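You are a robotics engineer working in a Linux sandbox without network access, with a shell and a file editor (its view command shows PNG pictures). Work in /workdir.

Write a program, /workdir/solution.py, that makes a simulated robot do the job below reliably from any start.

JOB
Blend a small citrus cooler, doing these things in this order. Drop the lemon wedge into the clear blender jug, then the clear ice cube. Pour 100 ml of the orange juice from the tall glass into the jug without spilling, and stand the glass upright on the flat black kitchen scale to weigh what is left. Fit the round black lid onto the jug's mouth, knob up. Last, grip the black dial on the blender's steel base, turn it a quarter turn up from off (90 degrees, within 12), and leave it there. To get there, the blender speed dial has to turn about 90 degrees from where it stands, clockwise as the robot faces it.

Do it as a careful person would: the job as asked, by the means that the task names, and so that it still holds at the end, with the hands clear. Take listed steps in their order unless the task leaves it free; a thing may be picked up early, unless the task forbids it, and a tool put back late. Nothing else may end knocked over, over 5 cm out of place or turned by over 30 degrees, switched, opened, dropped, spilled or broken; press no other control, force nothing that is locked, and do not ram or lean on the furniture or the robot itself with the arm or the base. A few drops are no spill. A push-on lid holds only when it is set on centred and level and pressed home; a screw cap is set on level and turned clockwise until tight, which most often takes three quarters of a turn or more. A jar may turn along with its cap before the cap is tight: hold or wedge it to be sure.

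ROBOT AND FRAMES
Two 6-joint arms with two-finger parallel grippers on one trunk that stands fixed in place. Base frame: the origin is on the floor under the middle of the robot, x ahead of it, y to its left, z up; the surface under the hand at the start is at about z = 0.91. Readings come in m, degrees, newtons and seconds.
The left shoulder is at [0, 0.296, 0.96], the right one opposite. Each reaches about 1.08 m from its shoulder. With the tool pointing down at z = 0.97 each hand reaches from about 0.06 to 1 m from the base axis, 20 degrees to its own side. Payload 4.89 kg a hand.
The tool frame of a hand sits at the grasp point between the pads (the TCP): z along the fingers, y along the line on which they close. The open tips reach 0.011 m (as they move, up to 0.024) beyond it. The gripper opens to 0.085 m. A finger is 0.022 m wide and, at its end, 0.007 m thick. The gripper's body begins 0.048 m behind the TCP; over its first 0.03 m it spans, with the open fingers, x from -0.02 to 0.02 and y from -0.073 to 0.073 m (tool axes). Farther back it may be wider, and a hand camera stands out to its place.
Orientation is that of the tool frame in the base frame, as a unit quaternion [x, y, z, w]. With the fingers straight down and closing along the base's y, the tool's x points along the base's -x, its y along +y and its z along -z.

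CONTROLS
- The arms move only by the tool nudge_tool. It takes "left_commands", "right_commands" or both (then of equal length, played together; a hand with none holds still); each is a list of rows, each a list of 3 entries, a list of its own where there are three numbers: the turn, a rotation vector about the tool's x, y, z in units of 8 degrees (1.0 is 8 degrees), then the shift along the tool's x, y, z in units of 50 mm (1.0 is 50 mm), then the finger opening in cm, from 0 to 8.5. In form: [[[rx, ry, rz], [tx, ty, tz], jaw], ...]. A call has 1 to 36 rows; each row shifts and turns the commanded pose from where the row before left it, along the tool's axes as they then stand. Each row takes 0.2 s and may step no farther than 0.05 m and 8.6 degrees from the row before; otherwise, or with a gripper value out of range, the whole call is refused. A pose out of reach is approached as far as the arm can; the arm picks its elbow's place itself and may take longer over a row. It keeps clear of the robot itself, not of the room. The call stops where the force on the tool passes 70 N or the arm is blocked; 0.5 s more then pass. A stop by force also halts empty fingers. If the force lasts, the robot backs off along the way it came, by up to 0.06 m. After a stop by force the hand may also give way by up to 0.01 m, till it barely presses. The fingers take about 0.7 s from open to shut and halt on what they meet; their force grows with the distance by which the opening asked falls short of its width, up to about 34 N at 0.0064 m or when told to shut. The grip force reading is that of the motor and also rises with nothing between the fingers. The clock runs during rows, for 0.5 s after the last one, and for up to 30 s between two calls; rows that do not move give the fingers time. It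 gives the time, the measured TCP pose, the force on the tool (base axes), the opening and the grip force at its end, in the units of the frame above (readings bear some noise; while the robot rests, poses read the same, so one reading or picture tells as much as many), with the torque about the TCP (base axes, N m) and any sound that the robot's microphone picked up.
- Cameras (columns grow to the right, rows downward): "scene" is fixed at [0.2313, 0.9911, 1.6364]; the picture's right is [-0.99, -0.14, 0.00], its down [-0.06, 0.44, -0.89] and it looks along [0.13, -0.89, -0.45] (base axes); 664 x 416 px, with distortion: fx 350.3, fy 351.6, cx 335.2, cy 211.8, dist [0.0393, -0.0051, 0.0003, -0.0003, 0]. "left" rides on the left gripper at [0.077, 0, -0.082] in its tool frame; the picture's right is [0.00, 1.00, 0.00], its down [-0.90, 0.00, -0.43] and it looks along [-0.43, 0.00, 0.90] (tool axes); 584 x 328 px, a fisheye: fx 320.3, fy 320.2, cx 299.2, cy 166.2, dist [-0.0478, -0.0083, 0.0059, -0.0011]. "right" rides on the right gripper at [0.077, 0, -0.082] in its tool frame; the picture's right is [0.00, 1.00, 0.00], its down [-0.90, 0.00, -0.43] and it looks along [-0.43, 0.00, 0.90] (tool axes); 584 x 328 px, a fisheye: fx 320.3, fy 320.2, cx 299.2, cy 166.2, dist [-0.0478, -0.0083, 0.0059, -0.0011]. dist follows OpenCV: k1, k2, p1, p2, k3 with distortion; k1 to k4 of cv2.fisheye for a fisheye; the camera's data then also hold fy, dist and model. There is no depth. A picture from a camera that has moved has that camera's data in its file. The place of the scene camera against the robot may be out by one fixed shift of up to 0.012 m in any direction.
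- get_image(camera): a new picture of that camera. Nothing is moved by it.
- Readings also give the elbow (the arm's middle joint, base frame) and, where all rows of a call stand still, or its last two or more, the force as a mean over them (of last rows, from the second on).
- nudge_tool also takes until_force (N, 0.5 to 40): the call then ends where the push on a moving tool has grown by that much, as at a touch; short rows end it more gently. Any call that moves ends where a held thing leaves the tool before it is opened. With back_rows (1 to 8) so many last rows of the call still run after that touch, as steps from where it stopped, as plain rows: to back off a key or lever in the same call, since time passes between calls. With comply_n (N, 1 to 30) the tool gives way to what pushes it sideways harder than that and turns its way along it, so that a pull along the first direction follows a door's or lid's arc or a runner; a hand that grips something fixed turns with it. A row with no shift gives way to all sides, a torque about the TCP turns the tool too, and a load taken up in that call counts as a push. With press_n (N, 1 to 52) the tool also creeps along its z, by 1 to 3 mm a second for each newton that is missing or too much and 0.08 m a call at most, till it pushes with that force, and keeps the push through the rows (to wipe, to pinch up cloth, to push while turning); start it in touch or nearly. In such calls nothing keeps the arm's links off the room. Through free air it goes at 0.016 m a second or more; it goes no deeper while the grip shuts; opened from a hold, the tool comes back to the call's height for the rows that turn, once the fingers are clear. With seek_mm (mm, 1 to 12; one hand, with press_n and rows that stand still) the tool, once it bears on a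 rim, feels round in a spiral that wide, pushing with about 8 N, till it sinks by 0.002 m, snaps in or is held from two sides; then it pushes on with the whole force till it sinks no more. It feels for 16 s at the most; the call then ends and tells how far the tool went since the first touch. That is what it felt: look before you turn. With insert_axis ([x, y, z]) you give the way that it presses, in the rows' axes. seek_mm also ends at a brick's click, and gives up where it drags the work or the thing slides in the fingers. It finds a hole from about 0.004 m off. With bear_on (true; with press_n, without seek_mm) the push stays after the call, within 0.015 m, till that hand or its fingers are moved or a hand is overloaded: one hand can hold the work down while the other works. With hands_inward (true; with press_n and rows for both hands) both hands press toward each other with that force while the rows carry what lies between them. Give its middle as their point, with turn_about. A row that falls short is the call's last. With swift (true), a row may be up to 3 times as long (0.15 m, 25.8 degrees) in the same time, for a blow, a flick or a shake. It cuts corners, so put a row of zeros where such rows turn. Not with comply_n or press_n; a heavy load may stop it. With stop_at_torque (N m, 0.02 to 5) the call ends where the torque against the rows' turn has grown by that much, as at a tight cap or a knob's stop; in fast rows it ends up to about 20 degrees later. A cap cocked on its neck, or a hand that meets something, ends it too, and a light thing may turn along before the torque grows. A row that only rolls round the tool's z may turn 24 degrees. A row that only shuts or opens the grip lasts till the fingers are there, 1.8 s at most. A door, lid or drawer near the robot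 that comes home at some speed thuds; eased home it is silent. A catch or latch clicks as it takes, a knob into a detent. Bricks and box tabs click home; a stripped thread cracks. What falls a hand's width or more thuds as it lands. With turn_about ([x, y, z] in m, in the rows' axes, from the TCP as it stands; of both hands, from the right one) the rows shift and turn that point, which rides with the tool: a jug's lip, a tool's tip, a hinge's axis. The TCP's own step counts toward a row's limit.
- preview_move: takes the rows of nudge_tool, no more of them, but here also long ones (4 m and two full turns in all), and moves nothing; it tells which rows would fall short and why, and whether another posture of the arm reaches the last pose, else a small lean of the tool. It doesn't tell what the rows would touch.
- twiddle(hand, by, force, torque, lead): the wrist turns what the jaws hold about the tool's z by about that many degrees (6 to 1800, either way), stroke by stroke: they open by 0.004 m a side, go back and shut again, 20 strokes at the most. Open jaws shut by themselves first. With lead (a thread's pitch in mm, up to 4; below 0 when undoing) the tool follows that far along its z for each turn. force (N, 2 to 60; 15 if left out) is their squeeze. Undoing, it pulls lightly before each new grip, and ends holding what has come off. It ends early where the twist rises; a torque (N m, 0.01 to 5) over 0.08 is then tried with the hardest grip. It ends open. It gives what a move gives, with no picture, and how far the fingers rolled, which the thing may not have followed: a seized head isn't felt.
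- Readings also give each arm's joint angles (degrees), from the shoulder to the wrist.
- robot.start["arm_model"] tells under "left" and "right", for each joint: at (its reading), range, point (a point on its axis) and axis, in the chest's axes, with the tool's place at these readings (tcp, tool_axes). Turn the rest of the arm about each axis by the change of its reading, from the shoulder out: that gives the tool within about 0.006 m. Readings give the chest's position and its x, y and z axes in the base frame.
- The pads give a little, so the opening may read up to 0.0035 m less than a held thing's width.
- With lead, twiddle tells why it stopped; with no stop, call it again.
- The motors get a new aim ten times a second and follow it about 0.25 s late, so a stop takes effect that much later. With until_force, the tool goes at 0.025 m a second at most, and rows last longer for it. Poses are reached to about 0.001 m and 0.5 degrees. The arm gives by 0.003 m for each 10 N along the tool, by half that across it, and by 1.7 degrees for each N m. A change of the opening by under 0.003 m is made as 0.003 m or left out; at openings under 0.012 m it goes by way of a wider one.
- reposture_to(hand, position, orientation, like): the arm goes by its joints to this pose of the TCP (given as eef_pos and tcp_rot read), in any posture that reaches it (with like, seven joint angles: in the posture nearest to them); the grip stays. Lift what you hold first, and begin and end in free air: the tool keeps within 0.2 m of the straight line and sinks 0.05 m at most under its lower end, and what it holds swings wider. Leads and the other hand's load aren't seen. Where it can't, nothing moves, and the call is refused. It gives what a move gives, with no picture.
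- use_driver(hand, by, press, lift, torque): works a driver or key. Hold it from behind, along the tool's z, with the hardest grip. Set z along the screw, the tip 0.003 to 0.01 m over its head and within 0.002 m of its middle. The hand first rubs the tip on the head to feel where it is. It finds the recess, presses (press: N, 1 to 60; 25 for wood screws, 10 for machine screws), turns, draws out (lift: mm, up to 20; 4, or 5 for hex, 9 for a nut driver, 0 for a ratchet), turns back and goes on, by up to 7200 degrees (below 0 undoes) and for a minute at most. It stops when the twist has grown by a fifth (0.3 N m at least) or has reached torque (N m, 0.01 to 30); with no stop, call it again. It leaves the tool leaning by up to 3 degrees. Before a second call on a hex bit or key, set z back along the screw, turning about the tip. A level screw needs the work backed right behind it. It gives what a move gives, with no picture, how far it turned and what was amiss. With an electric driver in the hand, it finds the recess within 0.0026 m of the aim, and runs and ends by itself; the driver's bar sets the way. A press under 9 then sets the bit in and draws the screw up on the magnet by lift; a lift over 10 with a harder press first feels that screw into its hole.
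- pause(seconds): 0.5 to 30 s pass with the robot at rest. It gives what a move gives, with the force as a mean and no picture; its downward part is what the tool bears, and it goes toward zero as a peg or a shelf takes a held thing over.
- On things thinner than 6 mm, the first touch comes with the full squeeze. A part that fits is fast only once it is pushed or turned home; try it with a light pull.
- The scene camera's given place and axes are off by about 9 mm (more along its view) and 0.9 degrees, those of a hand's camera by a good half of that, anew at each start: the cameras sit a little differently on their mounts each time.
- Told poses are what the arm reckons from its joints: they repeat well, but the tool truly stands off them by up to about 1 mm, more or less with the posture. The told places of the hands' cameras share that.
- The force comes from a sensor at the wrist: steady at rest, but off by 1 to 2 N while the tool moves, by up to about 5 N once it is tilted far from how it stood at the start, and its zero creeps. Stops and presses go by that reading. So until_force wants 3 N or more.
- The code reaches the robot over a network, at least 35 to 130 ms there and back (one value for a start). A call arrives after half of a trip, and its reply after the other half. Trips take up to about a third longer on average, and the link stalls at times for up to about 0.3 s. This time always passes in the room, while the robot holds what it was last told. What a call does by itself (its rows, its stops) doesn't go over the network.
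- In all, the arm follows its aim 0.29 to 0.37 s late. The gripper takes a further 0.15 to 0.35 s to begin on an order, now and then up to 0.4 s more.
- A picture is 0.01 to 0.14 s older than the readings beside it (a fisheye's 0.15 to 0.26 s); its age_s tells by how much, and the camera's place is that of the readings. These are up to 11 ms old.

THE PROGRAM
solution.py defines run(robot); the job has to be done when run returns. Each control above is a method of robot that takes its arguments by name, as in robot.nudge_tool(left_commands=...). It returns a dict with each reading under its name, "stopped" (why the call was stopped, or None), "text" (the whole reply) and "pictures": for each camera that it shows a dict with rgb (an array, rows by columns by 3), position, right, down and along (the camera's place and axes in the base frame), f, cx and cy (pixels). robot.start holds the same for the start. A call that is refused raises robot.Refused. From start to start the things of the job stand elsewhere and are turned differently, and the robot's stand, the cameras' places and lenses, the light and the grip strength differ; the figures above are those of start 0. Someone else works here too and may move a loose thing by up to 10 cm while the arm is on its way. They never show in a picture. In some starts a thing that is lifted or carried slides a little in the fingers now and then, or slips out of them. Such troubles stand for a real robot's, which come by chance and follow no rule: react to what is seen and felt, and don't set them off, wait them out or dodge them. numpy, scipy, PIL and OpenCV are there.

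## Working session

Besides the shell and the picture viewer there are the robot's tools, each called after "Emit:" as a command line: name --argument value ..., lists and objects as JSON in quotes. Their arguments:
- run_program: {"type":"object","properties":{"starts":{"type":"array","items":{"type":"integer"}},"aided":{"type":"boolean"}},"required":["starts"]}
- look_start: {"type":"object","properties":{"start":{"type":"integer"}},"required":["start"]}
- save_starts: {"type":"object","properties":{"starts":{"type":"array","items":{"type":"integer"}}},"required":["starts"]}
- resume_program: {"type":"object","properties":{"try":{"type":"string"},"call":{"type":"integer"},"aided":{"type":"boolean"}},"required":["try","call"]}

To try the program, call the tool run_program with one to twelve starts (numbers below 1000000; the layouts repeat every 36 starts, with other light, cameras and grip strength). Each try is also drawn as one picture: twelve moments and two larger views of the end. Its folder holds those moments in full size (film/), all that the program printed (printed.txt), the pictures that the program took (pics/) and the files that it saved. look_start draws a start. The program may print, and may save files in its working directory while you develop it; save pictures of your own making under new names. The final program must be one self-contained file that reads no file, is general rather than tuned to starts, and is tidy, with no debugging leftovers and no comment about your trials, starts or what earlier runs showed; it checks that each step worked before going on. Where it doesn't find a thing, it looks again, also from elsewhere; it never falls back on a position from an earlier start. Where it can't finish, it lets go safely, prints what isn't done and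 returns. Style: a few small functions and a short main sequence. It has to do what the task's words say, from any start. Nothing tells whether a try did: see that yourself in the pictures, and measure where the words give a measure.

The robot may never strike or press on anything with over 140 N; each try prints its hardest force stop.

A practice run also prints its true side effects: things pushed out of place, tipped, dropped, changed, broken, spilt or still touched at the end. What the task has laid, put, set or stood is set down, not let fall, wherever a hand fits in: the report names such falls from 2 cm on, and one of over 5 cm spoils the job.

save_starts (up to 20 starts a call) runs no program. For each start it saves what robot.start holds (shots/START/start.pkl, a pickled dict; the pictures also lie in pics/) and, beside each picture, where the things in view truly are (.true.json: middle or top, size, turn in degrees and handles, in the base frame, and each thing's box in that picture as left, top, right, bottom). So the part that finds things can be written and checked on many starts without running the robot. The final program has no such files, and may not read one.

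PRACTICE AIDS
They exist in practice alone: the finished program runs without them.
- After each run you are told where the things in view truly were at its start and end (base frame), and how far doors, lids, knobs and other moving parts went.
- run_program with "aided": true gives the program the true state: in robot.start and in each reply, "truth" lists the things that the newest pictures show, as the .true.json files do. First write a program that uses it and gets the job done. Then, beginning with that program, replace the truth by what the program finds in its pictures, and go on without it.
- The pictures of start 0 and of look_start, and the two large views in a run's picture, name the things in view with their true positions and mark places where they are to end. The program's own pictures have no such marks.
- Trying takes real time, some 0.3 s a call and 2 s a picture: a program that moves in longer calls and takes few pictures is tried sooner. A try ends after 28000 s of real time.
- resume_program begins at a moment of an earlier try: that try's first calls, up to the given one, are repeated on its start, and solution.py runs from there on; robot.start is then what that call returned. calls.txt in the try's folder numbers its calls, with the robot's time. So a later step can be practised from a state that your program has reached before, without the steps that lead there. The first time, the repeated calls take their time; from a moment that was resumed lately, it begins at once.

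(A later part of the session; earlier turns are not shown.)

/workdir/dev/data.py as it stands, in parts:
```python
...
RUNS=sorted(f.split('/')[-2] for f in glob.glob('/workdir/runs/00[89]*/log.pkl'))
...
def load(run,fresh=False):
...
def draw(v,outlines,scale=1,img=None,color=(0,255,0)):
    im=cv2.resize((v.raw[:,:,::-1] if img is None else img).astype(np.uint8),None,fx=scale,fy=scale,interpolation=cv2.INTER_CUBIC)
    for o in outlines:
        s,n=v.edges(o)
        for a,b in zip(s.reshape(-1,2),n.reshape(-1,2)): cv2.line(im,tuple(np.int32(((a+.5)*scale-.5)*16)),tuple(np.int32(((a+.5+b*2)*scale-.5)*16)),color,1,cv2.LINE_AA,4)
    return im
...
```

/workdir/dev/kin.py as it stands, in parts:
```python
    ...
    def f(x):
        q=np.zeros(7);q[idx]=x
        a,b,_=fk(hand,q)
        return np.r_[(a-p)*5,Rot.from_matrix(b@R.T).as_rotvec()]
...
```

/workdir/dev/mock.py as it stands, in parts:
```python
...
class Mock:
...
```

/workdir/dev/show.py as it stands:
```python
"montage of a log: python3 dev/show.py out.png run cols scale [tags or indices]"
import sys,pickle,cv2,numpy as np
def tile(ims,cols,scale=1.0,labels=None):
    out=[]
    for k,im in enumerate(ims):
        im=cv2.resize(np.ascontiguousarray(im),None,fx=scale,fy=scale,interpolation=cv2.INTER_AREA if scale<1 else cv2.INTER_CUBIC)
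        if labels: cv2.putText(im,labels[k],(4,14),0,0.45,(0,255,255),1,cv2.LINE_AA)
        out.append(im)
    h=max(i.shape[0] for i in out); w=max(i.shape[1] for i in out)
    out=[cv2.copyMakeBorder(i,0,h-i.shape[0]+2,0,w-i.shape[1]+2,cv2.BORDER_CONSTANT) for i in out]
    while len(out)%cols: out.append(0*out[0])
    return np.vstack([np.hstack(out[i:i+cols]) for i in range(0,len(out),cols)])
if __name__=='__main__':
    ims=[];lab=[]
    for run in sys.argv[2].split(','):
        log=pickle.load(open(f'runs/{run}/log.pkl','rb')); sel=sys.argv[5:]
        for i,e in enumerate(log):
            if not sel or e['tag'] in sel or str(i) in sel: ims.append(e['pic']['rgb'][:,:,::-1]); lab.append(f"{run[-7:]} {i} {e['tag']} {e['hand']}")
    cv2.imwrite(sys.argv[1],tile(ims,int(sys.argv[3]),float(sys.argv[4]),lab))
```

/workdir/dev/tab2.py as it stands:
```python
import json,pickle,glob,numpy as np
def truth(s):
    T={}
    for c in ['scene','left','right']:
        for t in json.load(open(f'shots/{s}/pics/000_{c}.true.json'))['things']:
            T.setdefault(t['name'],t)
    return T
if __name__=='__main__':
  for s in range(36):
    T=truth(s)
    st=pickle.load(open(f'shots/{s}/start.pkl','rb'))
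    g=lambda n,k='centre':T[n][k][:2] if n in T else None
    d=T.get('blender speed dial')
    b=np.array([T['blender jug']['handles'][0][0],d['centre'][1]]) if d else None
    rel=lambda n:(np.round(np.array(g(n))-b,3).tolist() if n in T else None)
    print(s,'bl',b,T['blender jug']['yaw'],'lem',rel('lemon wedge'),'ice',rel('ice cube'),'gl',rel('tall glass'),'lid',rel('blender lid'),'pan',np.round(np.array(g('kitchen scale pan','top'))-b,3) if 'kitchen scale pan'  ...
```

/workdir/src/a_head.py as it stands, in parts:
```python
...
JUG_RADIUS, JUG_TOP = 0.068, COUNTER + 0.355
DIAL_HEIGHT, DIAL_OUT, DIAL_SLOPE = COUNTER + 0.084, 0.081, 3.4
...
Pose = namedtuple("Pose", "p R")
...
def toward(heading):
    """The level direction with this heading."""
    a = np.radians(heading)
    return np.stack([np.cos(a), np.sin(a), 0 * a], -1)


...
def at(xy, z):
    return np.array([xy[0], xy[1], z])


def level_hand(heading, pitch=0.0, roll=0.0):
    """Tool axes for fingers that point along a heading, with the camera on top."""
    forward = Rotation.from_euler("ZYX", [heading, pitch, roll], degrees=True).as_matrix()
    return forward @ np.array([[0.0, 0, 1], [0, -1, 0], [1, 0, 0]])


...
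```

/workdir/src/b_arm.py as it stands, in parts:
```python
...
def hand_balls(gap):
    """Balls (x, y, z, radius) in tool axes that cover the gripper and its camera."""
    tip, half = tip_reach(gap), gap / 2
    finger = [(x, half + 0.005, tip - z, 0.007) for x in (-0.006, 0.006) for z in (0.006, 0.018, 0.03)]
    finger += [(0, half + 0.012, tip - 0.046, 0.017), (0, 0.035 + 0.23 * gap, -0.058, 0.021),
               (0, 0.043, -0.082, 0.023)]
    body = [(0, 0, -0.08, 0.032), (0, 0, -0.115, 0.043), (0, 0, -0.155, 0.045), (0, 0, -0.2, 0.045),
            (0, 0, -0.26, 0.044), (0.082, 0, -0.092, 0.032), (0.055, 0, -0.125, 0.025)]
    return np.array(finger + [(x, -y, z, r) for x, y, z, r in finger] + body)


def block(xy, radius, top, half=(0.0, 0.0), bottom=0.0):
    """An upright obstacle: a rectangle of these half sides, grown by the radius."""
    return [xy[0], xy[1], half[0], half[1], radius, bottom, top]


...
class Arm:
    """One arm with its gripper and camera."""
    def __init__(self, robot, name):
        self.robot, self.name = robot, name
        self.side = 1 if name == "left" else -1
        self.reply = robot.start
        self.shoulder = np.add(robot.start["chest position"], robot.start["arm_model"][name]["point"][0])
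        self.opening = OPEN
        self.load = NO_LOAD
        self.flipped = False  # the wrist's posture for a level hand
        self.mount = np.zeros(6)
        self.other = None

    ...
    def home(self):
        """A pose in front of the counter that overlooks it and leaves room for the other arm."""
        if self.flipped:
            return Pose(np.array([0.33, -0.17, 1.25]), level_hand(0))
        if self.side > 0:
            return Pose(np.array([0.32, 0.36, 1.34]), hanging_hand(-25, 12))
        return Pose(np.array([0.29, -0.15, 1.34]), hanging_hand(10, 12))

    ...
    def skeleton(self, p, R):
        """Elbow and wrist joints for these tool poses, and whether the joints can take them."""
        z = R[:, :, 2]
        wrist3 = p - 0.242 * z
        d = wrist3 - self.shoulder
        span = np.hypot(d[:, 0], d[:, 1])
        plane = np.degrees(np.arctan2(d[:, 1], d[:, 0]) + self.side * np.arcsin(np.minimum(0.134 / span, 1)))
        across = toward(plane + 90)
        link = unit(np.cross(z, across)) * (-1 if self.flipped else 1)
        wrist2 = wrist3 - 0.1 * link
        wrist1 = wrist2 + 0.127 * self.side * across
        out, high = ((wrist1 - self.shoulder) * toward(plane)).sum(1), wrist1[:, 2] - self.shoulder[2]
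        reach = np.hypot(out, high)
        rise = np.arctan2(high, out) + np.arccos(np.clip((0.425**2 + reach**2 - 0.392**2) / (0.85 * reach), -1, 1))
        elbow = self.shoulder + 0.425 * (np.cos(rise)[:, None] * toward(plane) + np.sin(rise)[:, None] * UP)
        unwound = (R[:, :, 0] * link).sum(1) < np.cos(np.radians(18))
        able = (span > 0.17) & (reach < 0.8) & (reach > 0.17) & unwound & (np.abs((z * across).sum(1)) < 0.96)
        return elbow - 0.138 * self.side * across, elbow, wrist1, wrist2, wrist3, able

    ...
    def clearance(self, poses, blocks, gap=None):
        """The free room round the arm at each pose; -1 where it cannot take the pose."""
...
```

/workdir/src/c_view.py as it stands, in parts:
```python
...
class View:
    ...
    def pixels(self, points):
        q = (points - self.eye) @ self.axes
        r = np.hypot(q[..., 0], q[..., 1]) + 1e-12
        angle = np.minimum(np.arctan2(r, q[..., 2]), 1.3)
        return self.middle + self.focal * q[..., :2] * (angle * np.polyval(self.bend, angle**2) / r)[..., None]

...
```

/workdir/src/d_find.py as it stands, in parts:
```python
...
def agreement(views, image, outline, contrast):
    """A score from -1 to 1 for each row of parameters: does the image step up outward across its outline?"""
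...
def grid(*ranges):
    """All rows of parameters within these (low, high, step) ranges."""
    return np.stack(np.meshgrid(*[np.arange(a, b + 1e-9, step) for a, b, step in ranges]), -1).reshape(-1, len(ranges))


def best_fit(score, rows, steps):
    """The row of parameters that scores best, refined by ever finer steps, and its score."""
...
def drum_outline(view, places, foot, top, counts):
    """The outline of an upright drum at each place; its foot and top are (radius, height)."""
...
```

```bash
cd /workdir && ls runs/006_start5 && cut -c1-220 runs/006_start5/printed.txt | tail -40; cat dev/e3.py; python3 -c "
import pickle;s=pickle.load(open('shots/0/start.pkl','rb'));print(s['arm_model']['right']['range'],s['arm_model']['left']['range'])
for n in (121,229,373):
    s=pickle.load(open(f'shots/{n}/start.pkl','rb'));print([s[k] for k in ('right_eef_pos','right_tcp_rot','right_joint angles','left_eef_pos','left_joint angles')])"
```

```text
calls.txt
film
film.png
pics
printed.txt
solution.py
53.5 None p [0.3807, -0.1001, 1.2702] F [-1.9, 1.7, 0.8] T [-0.66, 0.46, -0.28] gap 0.0624 q [-4.1, -30.6, 0.0, 114.1, -6.5, -30.6, 0.0] []
56.4 None p [0.4368, 0.0999, 1.265] F [-2.3, 1.0, 0.7] T [-0.67, 0.46, -0.27] gap 0.0624 q [34.1, -2.0, 0.0, 95.1, 3.2, -69.3, 0.5] []
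60.0 None p [0.437, 0.0996, 1.2652] F [-2.33, 1.07, 0.55] T [-0.66, 0.46, -0.29] gap 0.0624 q [34.0, -2.0, 0.0, 95.1, 3.2, -69.3, 0.5] []
66.5 None p [0.4523, 0.0889, 1.2851] F [-2.05, 2.4, 0.66] T [-0.72, 0.39, -0.32] gap 0.0624 q [31.3, -1.9, 0.0, 91.9, 0.1, -66.5, 39.8] []
tilt 60 60.12675278505788
71.8 None p [0.4658, 0.0793, 1.3003] F [-2.38, 1.61, 0.17] T [-0.69, 0.32, -0.3] gap 0.0624 q [29.0, -1.6, 0.0, 89.2, -2.6, -63.9, 60.0] []
73.3 None p [0.4658, 0.0793, 1.3003] F [-2.37, 1.61, 0.19] T [-0.69, 0.33, -0.33] gap 0.0624 q [29.0, -1.6, 0.0, 89.2, -2.6, -63.9, 60.0] []
74.9 None p [0.4658, 0.0793, 1.3003] F [-2.38, 1.62, 0.19] T [-0.67, 0.31, -0.34] gap 0.0624 q [29.0, -1.6, 0.0, 89.2, -2.6, -63.9, 60.0] []
back
80.2 None p [0.4514, 0.0888, 1.2845] F [-1.94, 1.78, 1.21] T [-0.77, 0.42, -0.29] gap 0.0624 q [31.3, -2.0, 0.0, 91.9, -0.2, -66.3, 40.2] []
tilt 65 64.89876618212355
85.9 None p [0.4654, 0.0791, 1.303] F [-1.93, 1.64, 0.2] T [-0.66, 0.3, -0.28] gap 0.0624 q [28.9, -1.7, 0.0, 88.9, -2.8, -63.8, 64.8] []
87.5 None p [0.4654, 0.0791, 1.303] F [-1.94, 1.63, 0.2] T [-0.67, 0.31, -0.3] gap 0.0624 q [28.9, -1.7, 0.0, 88.9, -2.8, -63.8, 64.8] []
89.1 None p [0.4654, 0.0791, 1.303] F [-1.94, 1.61, 0.19] T [-0.66, 0.3, -0.25] gap 0.0624 q [28.9, -1.7, 0.0, 88.9, -2.8, -63.8, 64.8] []
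back
94.9 None p [0.451, 0.0891, 1.2857] F [-1.89, 1.56, 0.8] T [-0.73, 0.4, -0.25] gap 0.0624 q [31.4, -2.0, 0.0, 91.8, -0.3, -66.5, 40.1] []
tilt 69 69.12645437242843
100.8 None p [0.4661, 0.0794, 1.3069] F [-2.34, 1.89, 0.57] T [-0.71, 0.33, -0.36] gap 0.0624 q [29.0, -1.6, 0.0, 88.4, -3.1, -63.8, 69.1] []
102.4 None p [0.4661, 0.0794, 1.3069] F [-2.3, 1.87, 0.63] T [-0.69, 0.32, -0.35] gap 0.0624 q [29.0, -1.6, 0.0, 88.4, -3.1, -63.8, 69.1] []
104.0 None p [0.4661, 0.0794, 1.3069] F [-2.28, 1.92, 0.64] T [-0.7, 0.32, -0.35] gap 0.0624 q [29.0, -1.6, 0.0, 88.4, -3.1, -63.8, 69.1] []
back
110.4 None p [0.4516, 0.0888, 1.2852] F [-1.43, 1.46, 1.0] T [-0.7, 0.37, -0.15] gap 0.0624 q [31.6, -2.0, 0.0, 91.9, -0.2, -67.1, 39.8] []
tilt 72 72.16660186323853
116.3 None p [0.4659, 0.0787, 1.3084] F [-1.79, 2.07, 0.58] T [-0.66, 0.33, -0.3] gap 0.0624 q [28.9, -1.7, 0.0, 88.3, -3.4, -64.0, 72.1] []
117.9 None p [0.4659, 0.0787, 1.3084] F [-1.77, 2.05, 0.65] T [-0.65, 0.31, -0.28] gap 0.0624 q [28.9, -1.7, 0.0, 88.3, -3.4, -64.0, 72.1] []
119.5 None p [0.4659, 0.0787, 1.3084] F [-1.77, 2.08, 0.73] T [-0.64, 0.32, -0.3] gap 0.0624 q [28.9, -1.7, 0.0, 88.3, -3.4, -64.0, 72.1] []
back
125.4 None p [0.4516, 0.0889, 1.2854] F [-2.12, 1.74, 1.38] T [-0.71, 0.39, -0.28] gap 0.0624 q [31.2, -1.9, 0.0, 91.7, -0.3, -65.9, 40.2] []
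tilt 75 75.1289940066071
131.5 None p [0.4662, 0.0781, 1.3106] F [-2.27, 2.42, 1.31] T [-0.68, 0.34, -0.41] gap 0.0624 q [28.8, -1.7, 0.0, 88.0, -3.6, -63.9, 75.1] []
133.1 None p [0.4662, 0.0781, 1.3106] F [-2.28, 2.48, 1.36] T [-0.68, 0.34, -0.39] gap 0.0624 q [28.8, -1.7, 0.0, 88.0, -3.6, -63.9, 75.1] []
134.7 None p [0.4662, 0.0781, 1.3106] F [-2.3, 2.51, 1.39] T [-0.71, 0.36, -0.42] gap 0.0624 q [28.8, -1.7, 0.0, 88.0, -3.6, -63.9, 75.1] []
back
140.8 None p [0.4518, 0.0888, 1.2852] F [-2.21, 1.64, 1.72] T [-0.7, 0.4, -0.29] gap 0.0624 q [31.2, -1.9, 0.0, 91.7, -0.5, -66.1, 39.9] []
147.0 None p [0.4369, 0.0992, 1.2645] F [-2.11, 1.79, 1.75] T [-0.66, 0.46, -0.3] gap 0.0624 q [33.9, -2.0, 0.0, 95.0, 2.9, -69.1, 0.1] []
{'name': 'tall glass', 'centre': [0.436, 0.099, 1.25], 'size': [0.064, 0.062, 0.15], 'yaw': -35.0, 'tilt': 0, 'foot_top_z': [1.175, 1.326]} {'name': 'blender jug', 'centre': [0.552, -0.005, 1.163], 'size': [0.19, 0.136, 
def brief(rep,h='right'):
    print(rep['t'],rep['stopped'],'p',rep[h+'_eef_pos'],'F',rep.get(h+'_mean force',rep[h+'_wrist_force']),'T',rep[h+'_ft_torque'],'gap',rep[h+'_finger_gap'],'q',rep[h+'_joint angles'],[ (k,v) for k,v in rep.items() if 'sound' in k or 'hear' in k])
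def run(robot):
    b=Bot(robot); b.jaw['right']=0
    B=np.array([0.55,0.02]); yaw=55
    u=np.array([np.cos(np.radians(yaw-90)),np.sin(np.radians(yaw-90)),0])
    def pose(th):
        R=ori(yaw,0,th)
        inside=np.interp(th,[0,30,55],[-0.04,-0.005,0.03])
        lip=np.r_[B,1.265+np.interp(th,[0,55,75],[0.06,0.04,0.03])]-u*(0.066-inside)
        return lip-R@[0.06,0.032,0],R
    def tilt(a,c,rate):
        n=int(np.ceil(abs(c-a)/rate))
        return b.play('right',b.rows('right',[pose(t) for t in np.linspace(a,c,n+1)[1:]]))
    b.go('left',[0.4,0.3,1.42],ori(-90,50,180))
    brief(b.go('right',[0.38,-0.1,1.27],ori(yaw,0,0),step=0.02,turn=5))
    brief(b.go('right',*pose(0),step=0.02,turn=5))
    brief(b.note(robot.pause(seconds=3))); b.pic('right')
    tilt(0,40,4); brief(b.note(robot.pause(seconds=3)))
    for th in [60,65,69,72,75]:
        tilt(40,th-8,4); tilt(th-8,th,1)
        print('tilt',th, np.degrees(np.arccos(b.pose('right')[1][2,0])))
        b.pic('right')
        for k in range(3): brief(b.note(robot.pause(seconds=1)))
        if th==69: b.pic('left'); b.pic('scene')
        tilt(th,40,4); print('back'); brief(b.note(robot.pause(seconds=3)))
    tilt(40,0,4); brief(b.note(robot.pause(seconds=3))); b.pic('right'); print(b.T['tall glass'],b.T['blender jug'])
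[[-170.0, 170.0], [-95.0, 112.0], [0.0, 0.0], [2.0, 164.0], [-66.0, 273.0], [-170.0, 170.0], [-175.0, 175.0]] [[-170.0, 170.0], [-95.0, 112.0], [0.0, 0.0], [2.0, 164.0], [-66.0, 273.0], [-170.0, 170.0], [-175.0, 175.0]]
[[0.6344, -0.1352, 1.068], [0.0, 1.0, 0.0, 0.0], [14.3, 55.6, 0.0, 18.2, 253.8, -90.0, -165.7], [0.332, 0.2012, 1.4755], [16.2, 2.1, 0.0, 29.8, 31.8, 90.0, 16.3]]
[[0.635, -0.1346, 0.9643], [-0.004, 1.0, 0.001, 0.001], [14.3, 52.1, 0.0, 40.0, 272.3, -89.9, -166.1], [0.3194, 0.2205, 1.4756], [13.4, -1.2, 0.0, 33.1, 32.0, 90.0, 13.4]]
[[0.6345, -0.1357, 1.0679], [0.001, 1.0, 0.0, 0.0], [14.3, 55.6, 0.0, 18.2, 253.8, -90.0, -165.7], [0.3296, 0.2054, 1.476], [15.7, 1.4, 0.0, 30.4, 31.9, 90.0, 15.7]]
```

```bash
cd /workdir/dev && cat > p15.py <<'EOF'
from data import *
ims=[]
A=level_hand(0,DIAL_SLOPE)
for run in ('009_start362','009_start390','009_start384'):
    V=load(run); v=V[-1]; D=at(v.B[:2]-[0.081,0],DIAL_HEIGHT)
    uv=v.pixels(D); o=[arc(r,0,np.arange(0,360,15))@A.T+D-d*A[:,2] for r,d in ((0.0168,0),(0.0168,0.024))]
    for oo in ([],o):
        im=draw(v,oo,3); c=(uv*3).astype(int); ims.append(im[c[1]-190:c[1]+190,c[0]-190:c[0]+190])
print(v.T['blender speed dial'])
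cv2.imwrite('v.png',tile(ims,6,0.8))
def fit_jug(views,rows,R,dz,k):
    def outline(view,rows): return drum_outline(view,rows,(R-k,JUG_TOP-0.05),(R,JUG_TOP+dz),(0,5,30))
    return best_fit(agreement(views,"shade",outline,-0.08),rows,(0.003,0.003))
J=[[v for v in load(run) if v.tag=='jug'] for run in RUNS]; J=[j[0] for j in J if j]
for R,dz,k in [(0.068,0,.004),(0.069,0,.004),(0.07,0,.004),(0.068,0.001,.004),(0.068,0.002,.004),(0.068,0.002,.002),(0.069,0.001,.004),(0.067,0.003,.003)]:
    r=[fit_jug([v],grid((v.B[0]-.009,v.B[0]+.009,.003),(v.B[1]-.009,v.B[1]+.009,.003)),R,dz,k) for v in J]; e=np.array([a[0]-v.B[:2] for a,v in zip(r,J)])*1000
    print(R,dz,k,e.mean(0),e.std(0),np.mean([a[1] for a in r]).round(2))
EOF
python3 p15.py
```

```text
{'name': 'blender speed dial', 'centre': [0.457, 0.02, 0.995], 'handles': [[0.458, 0.02, 0.995]], 'moves': 'turns', 'axis': [1.0, 0.0, -0.06], 'pivot': [0.469, 0.02, 0.994], 'now': 0.0, 'shut_open': [0.0, 120.0]}
0.068 0 0.004 [ 2.5045 -1.8214] [0.9147 0.6196] 0.73
0.069 0 0.004 [ 1.7143 -2.4777] [1.0556 0.7897] 0.71
0.07 0 0.004 [ 0.4955 -1.3661] [1.422  1.9414] 0.62
0.068 0.001 0.004 [ 0.9911 -1.7545] [1.3823 0.7815] 0.72
0.068 0.002 0.004 [ 0.067  -1.7277] [1.263  0.9136] 0.72
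0.068 0.002 0.002 [-0.067  -1.7143] [1.247  0.6975] 0.72
0.069 0.001 0.004 [ 0.5357 -2.1696] [1.0861 0.6969] 0.68
0.067 0.003 0.003 [-0.6964 -0.9375] [1.785  0.7051] 0.72
```

View /workdir/dev/v.png

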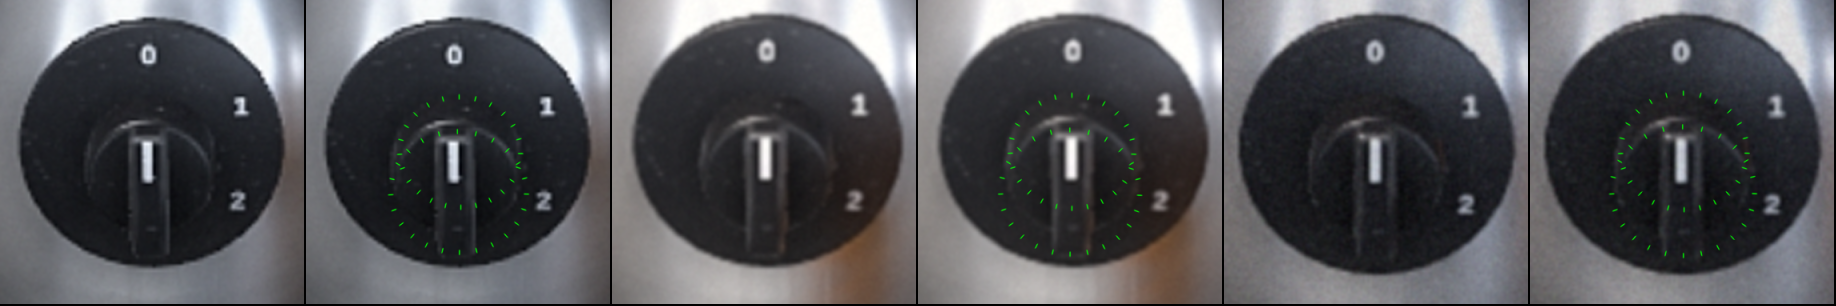

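```bash
cd /workdir && python3 - <<'EOF'
s=open('src/b_arm.py').read()
s=s.replace('''    finger = [(x, half + 0.005, tip - z, 0.007) for x in (-0.006, 0.006) for z in (0.006, 0.018, 0.03)]
''','''    finger = [(x * (0.011 - r), half + r - 0.001, tip - z, r)
              for x in (-1, 1) for z, r in ((0.005, 0.005), (0.017, 0.0065), (0.03, 0.008))]
''')
s=s.replace('''        unwound = (R[:, :, 0] * link).sum(1) < np.cos(np.radians(18))
        able = (span > 0.17) & (reach < 0.8) & (reach > 0.17) & unwound & (np.abs((z * across).sum(1)) < 0.96)
''','''        forearm, bend = (np.degrees(np.arctan2(v[:, 2], (v * toward(plane)).sum(1))) for v in (wrist1 - elbow, link))
        unwound = ((R[:, :, 0] * link).sum(1) < np.cos(np.radians(10))) & ((bend - forearm + 155) % 360 < 338)
        able = (span > 0.17) & (reach < 0.8) & (reach > 0.17) & unwound & (np.abs((z * across).sum(1)) < 0.96)
''')
old=s[s.index("        self.flipped = False"):s.index("        self.other = None")]
s=s.replace(old,'''        self.flipped = robot.start[name + "_joint angles"][5] < 0  # the wrist's posture for a level hand
        self.taken_at = None
        self.mounts = []
''')
open('src/b_arm.py','w').write(s)
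EOF
cd dev && cat > t3.py <<'EOF'
from data import *
from mock import Mock
for n in (121,229):
    r=Mock(n); L,R=Arm(r,'left'),Arm(r,'right'); L.other,R.other=R,L
    p=R.pose; h,e,w1,w2,w3,able=R.skeleton(p.p[None],p.R[None]); f=(w1-e)[0]; print(able,180+90-np.degrees(np.arctan2(f[2],np.hypot(*f[:2]))),r.start['right_joint angles'])
r=Mock(5); L,R=Arm(r,'left'),Arm(r,'right'); L.other,R.other=R,L; L.reply=dict(L.reply,left_eef_pos=L.home.p,left_tcp_rot=Rotation.from_matrix(L.home.R).as_quat()); R.flipped=True
R.load=np.array([[x,0,0,0.033] for x in np.linspace(-0.045,0.05,8)]+[[-0.066,0.027*np.cos(a),0.027*np.sin(a),0.005] for a in np.arange(8)*np.pi/4])
for B in ([.55,.02],[.65,.12]):
  B=np.array(B); bl=[block(B,0.07,1.266),block(B+[0,-0.08],0.012,1.25,(0,0.03),1.115),block(B+[0.25,-1.003],0,3,(0.497,0.5)),block(B+[0.88,0],0,3,(0.5,2))]
  for h in (20,40,55):
    out=[]
    for th in (0,15,30,45,55,62,70,75,80,85):
        A=level_hand(h,0,th); hs=np.arange(0,0.2,0.002)
        c=R.clearance([Pose(at(B,JUG_TOP+z)-A@[0.08,0.032,0],A) for z in hs],bl,0.0624); out.append(hs[(c>0.008).argmax()] if (c>0.008).any() else -1)
    print(B,h,np.array(out))
EOF
python3 t3.py
```

```text
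Traceback (most recent call last):
  File "/workdir/dev/t3.py", line 4, in <module>
    r=Mock(n); L,R=Arm(r,'left'),Arm(r,'right'); L.other,R.other=R,L
  File "/workdir/dev/mock.py", line 10, in __init__
    s.start=pickle.load(open(f'/workdir/shots/{n}/start.pkl','rb')); s.T=truth(n); s.start['truth']=list(s.T.values()); s.st={k:v for k,v in s.start.items() if k!='pictures'}; s.st['text']=''; s.check=check; s.warn=set(); s.hold={}
                                                                         ~~~~~^^^
  File "/workdir/dev/tab2.py", line 5, in truth
    for t in json.load(open(f'shots/{s}/pics/000_{c}.true.json'))['things']:
                       ~~~~^^^^^^^^^^^^^^^^^^^^^^^^^^^^^^^^^^^^^
FileNotFoundError: [Errno 2] No such file or directory: 'shots/121/pics/000_scene.true.json'
```

```bash
cd /workdir/dev && sed -i "s#open(f'shots/#open(f'/workdir/shots/#" tab2.py && python3 t3.py
```

```text
[False] 253.68190690055962 [14.3, 55.6, 0.0, 18.2, 253.8, -90.0, -165.7]
[ True] 272.09498853461315 [14.3, 52.1, 0.0, 40.0, 272.3, -89.9, -166.1]
[0.55 0.02] 20 [0.168 0.156 0.136 0.1   0.09  0.08  0.066 0.058 0.048 0.042]
[0.55 0.02] 40 [0.168 0.156 0.136 0.1   0.09  0.08  0.066 0.058 0.048 0.042]
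[0.55 0.02] 55 [0.168 0.156 0.136 0.1   0.09  0.08  0.066 0.058 0.048 0.042]
[0.65 0.12] 20 [0.168 0.156 0.136 0.1   0.09  0.08  0.066 0.058 0.048 0.042]
[0.65 0.12] 40 [0.168 0.156 0.136 0.1   0.09  0.08  0.066 0.058 0.048 0.042]
[0.65 0.12] 55 [0.168 0.156 0.136 0.1   0.09  0.08  0.066 0.058 0.048 0.042]
```

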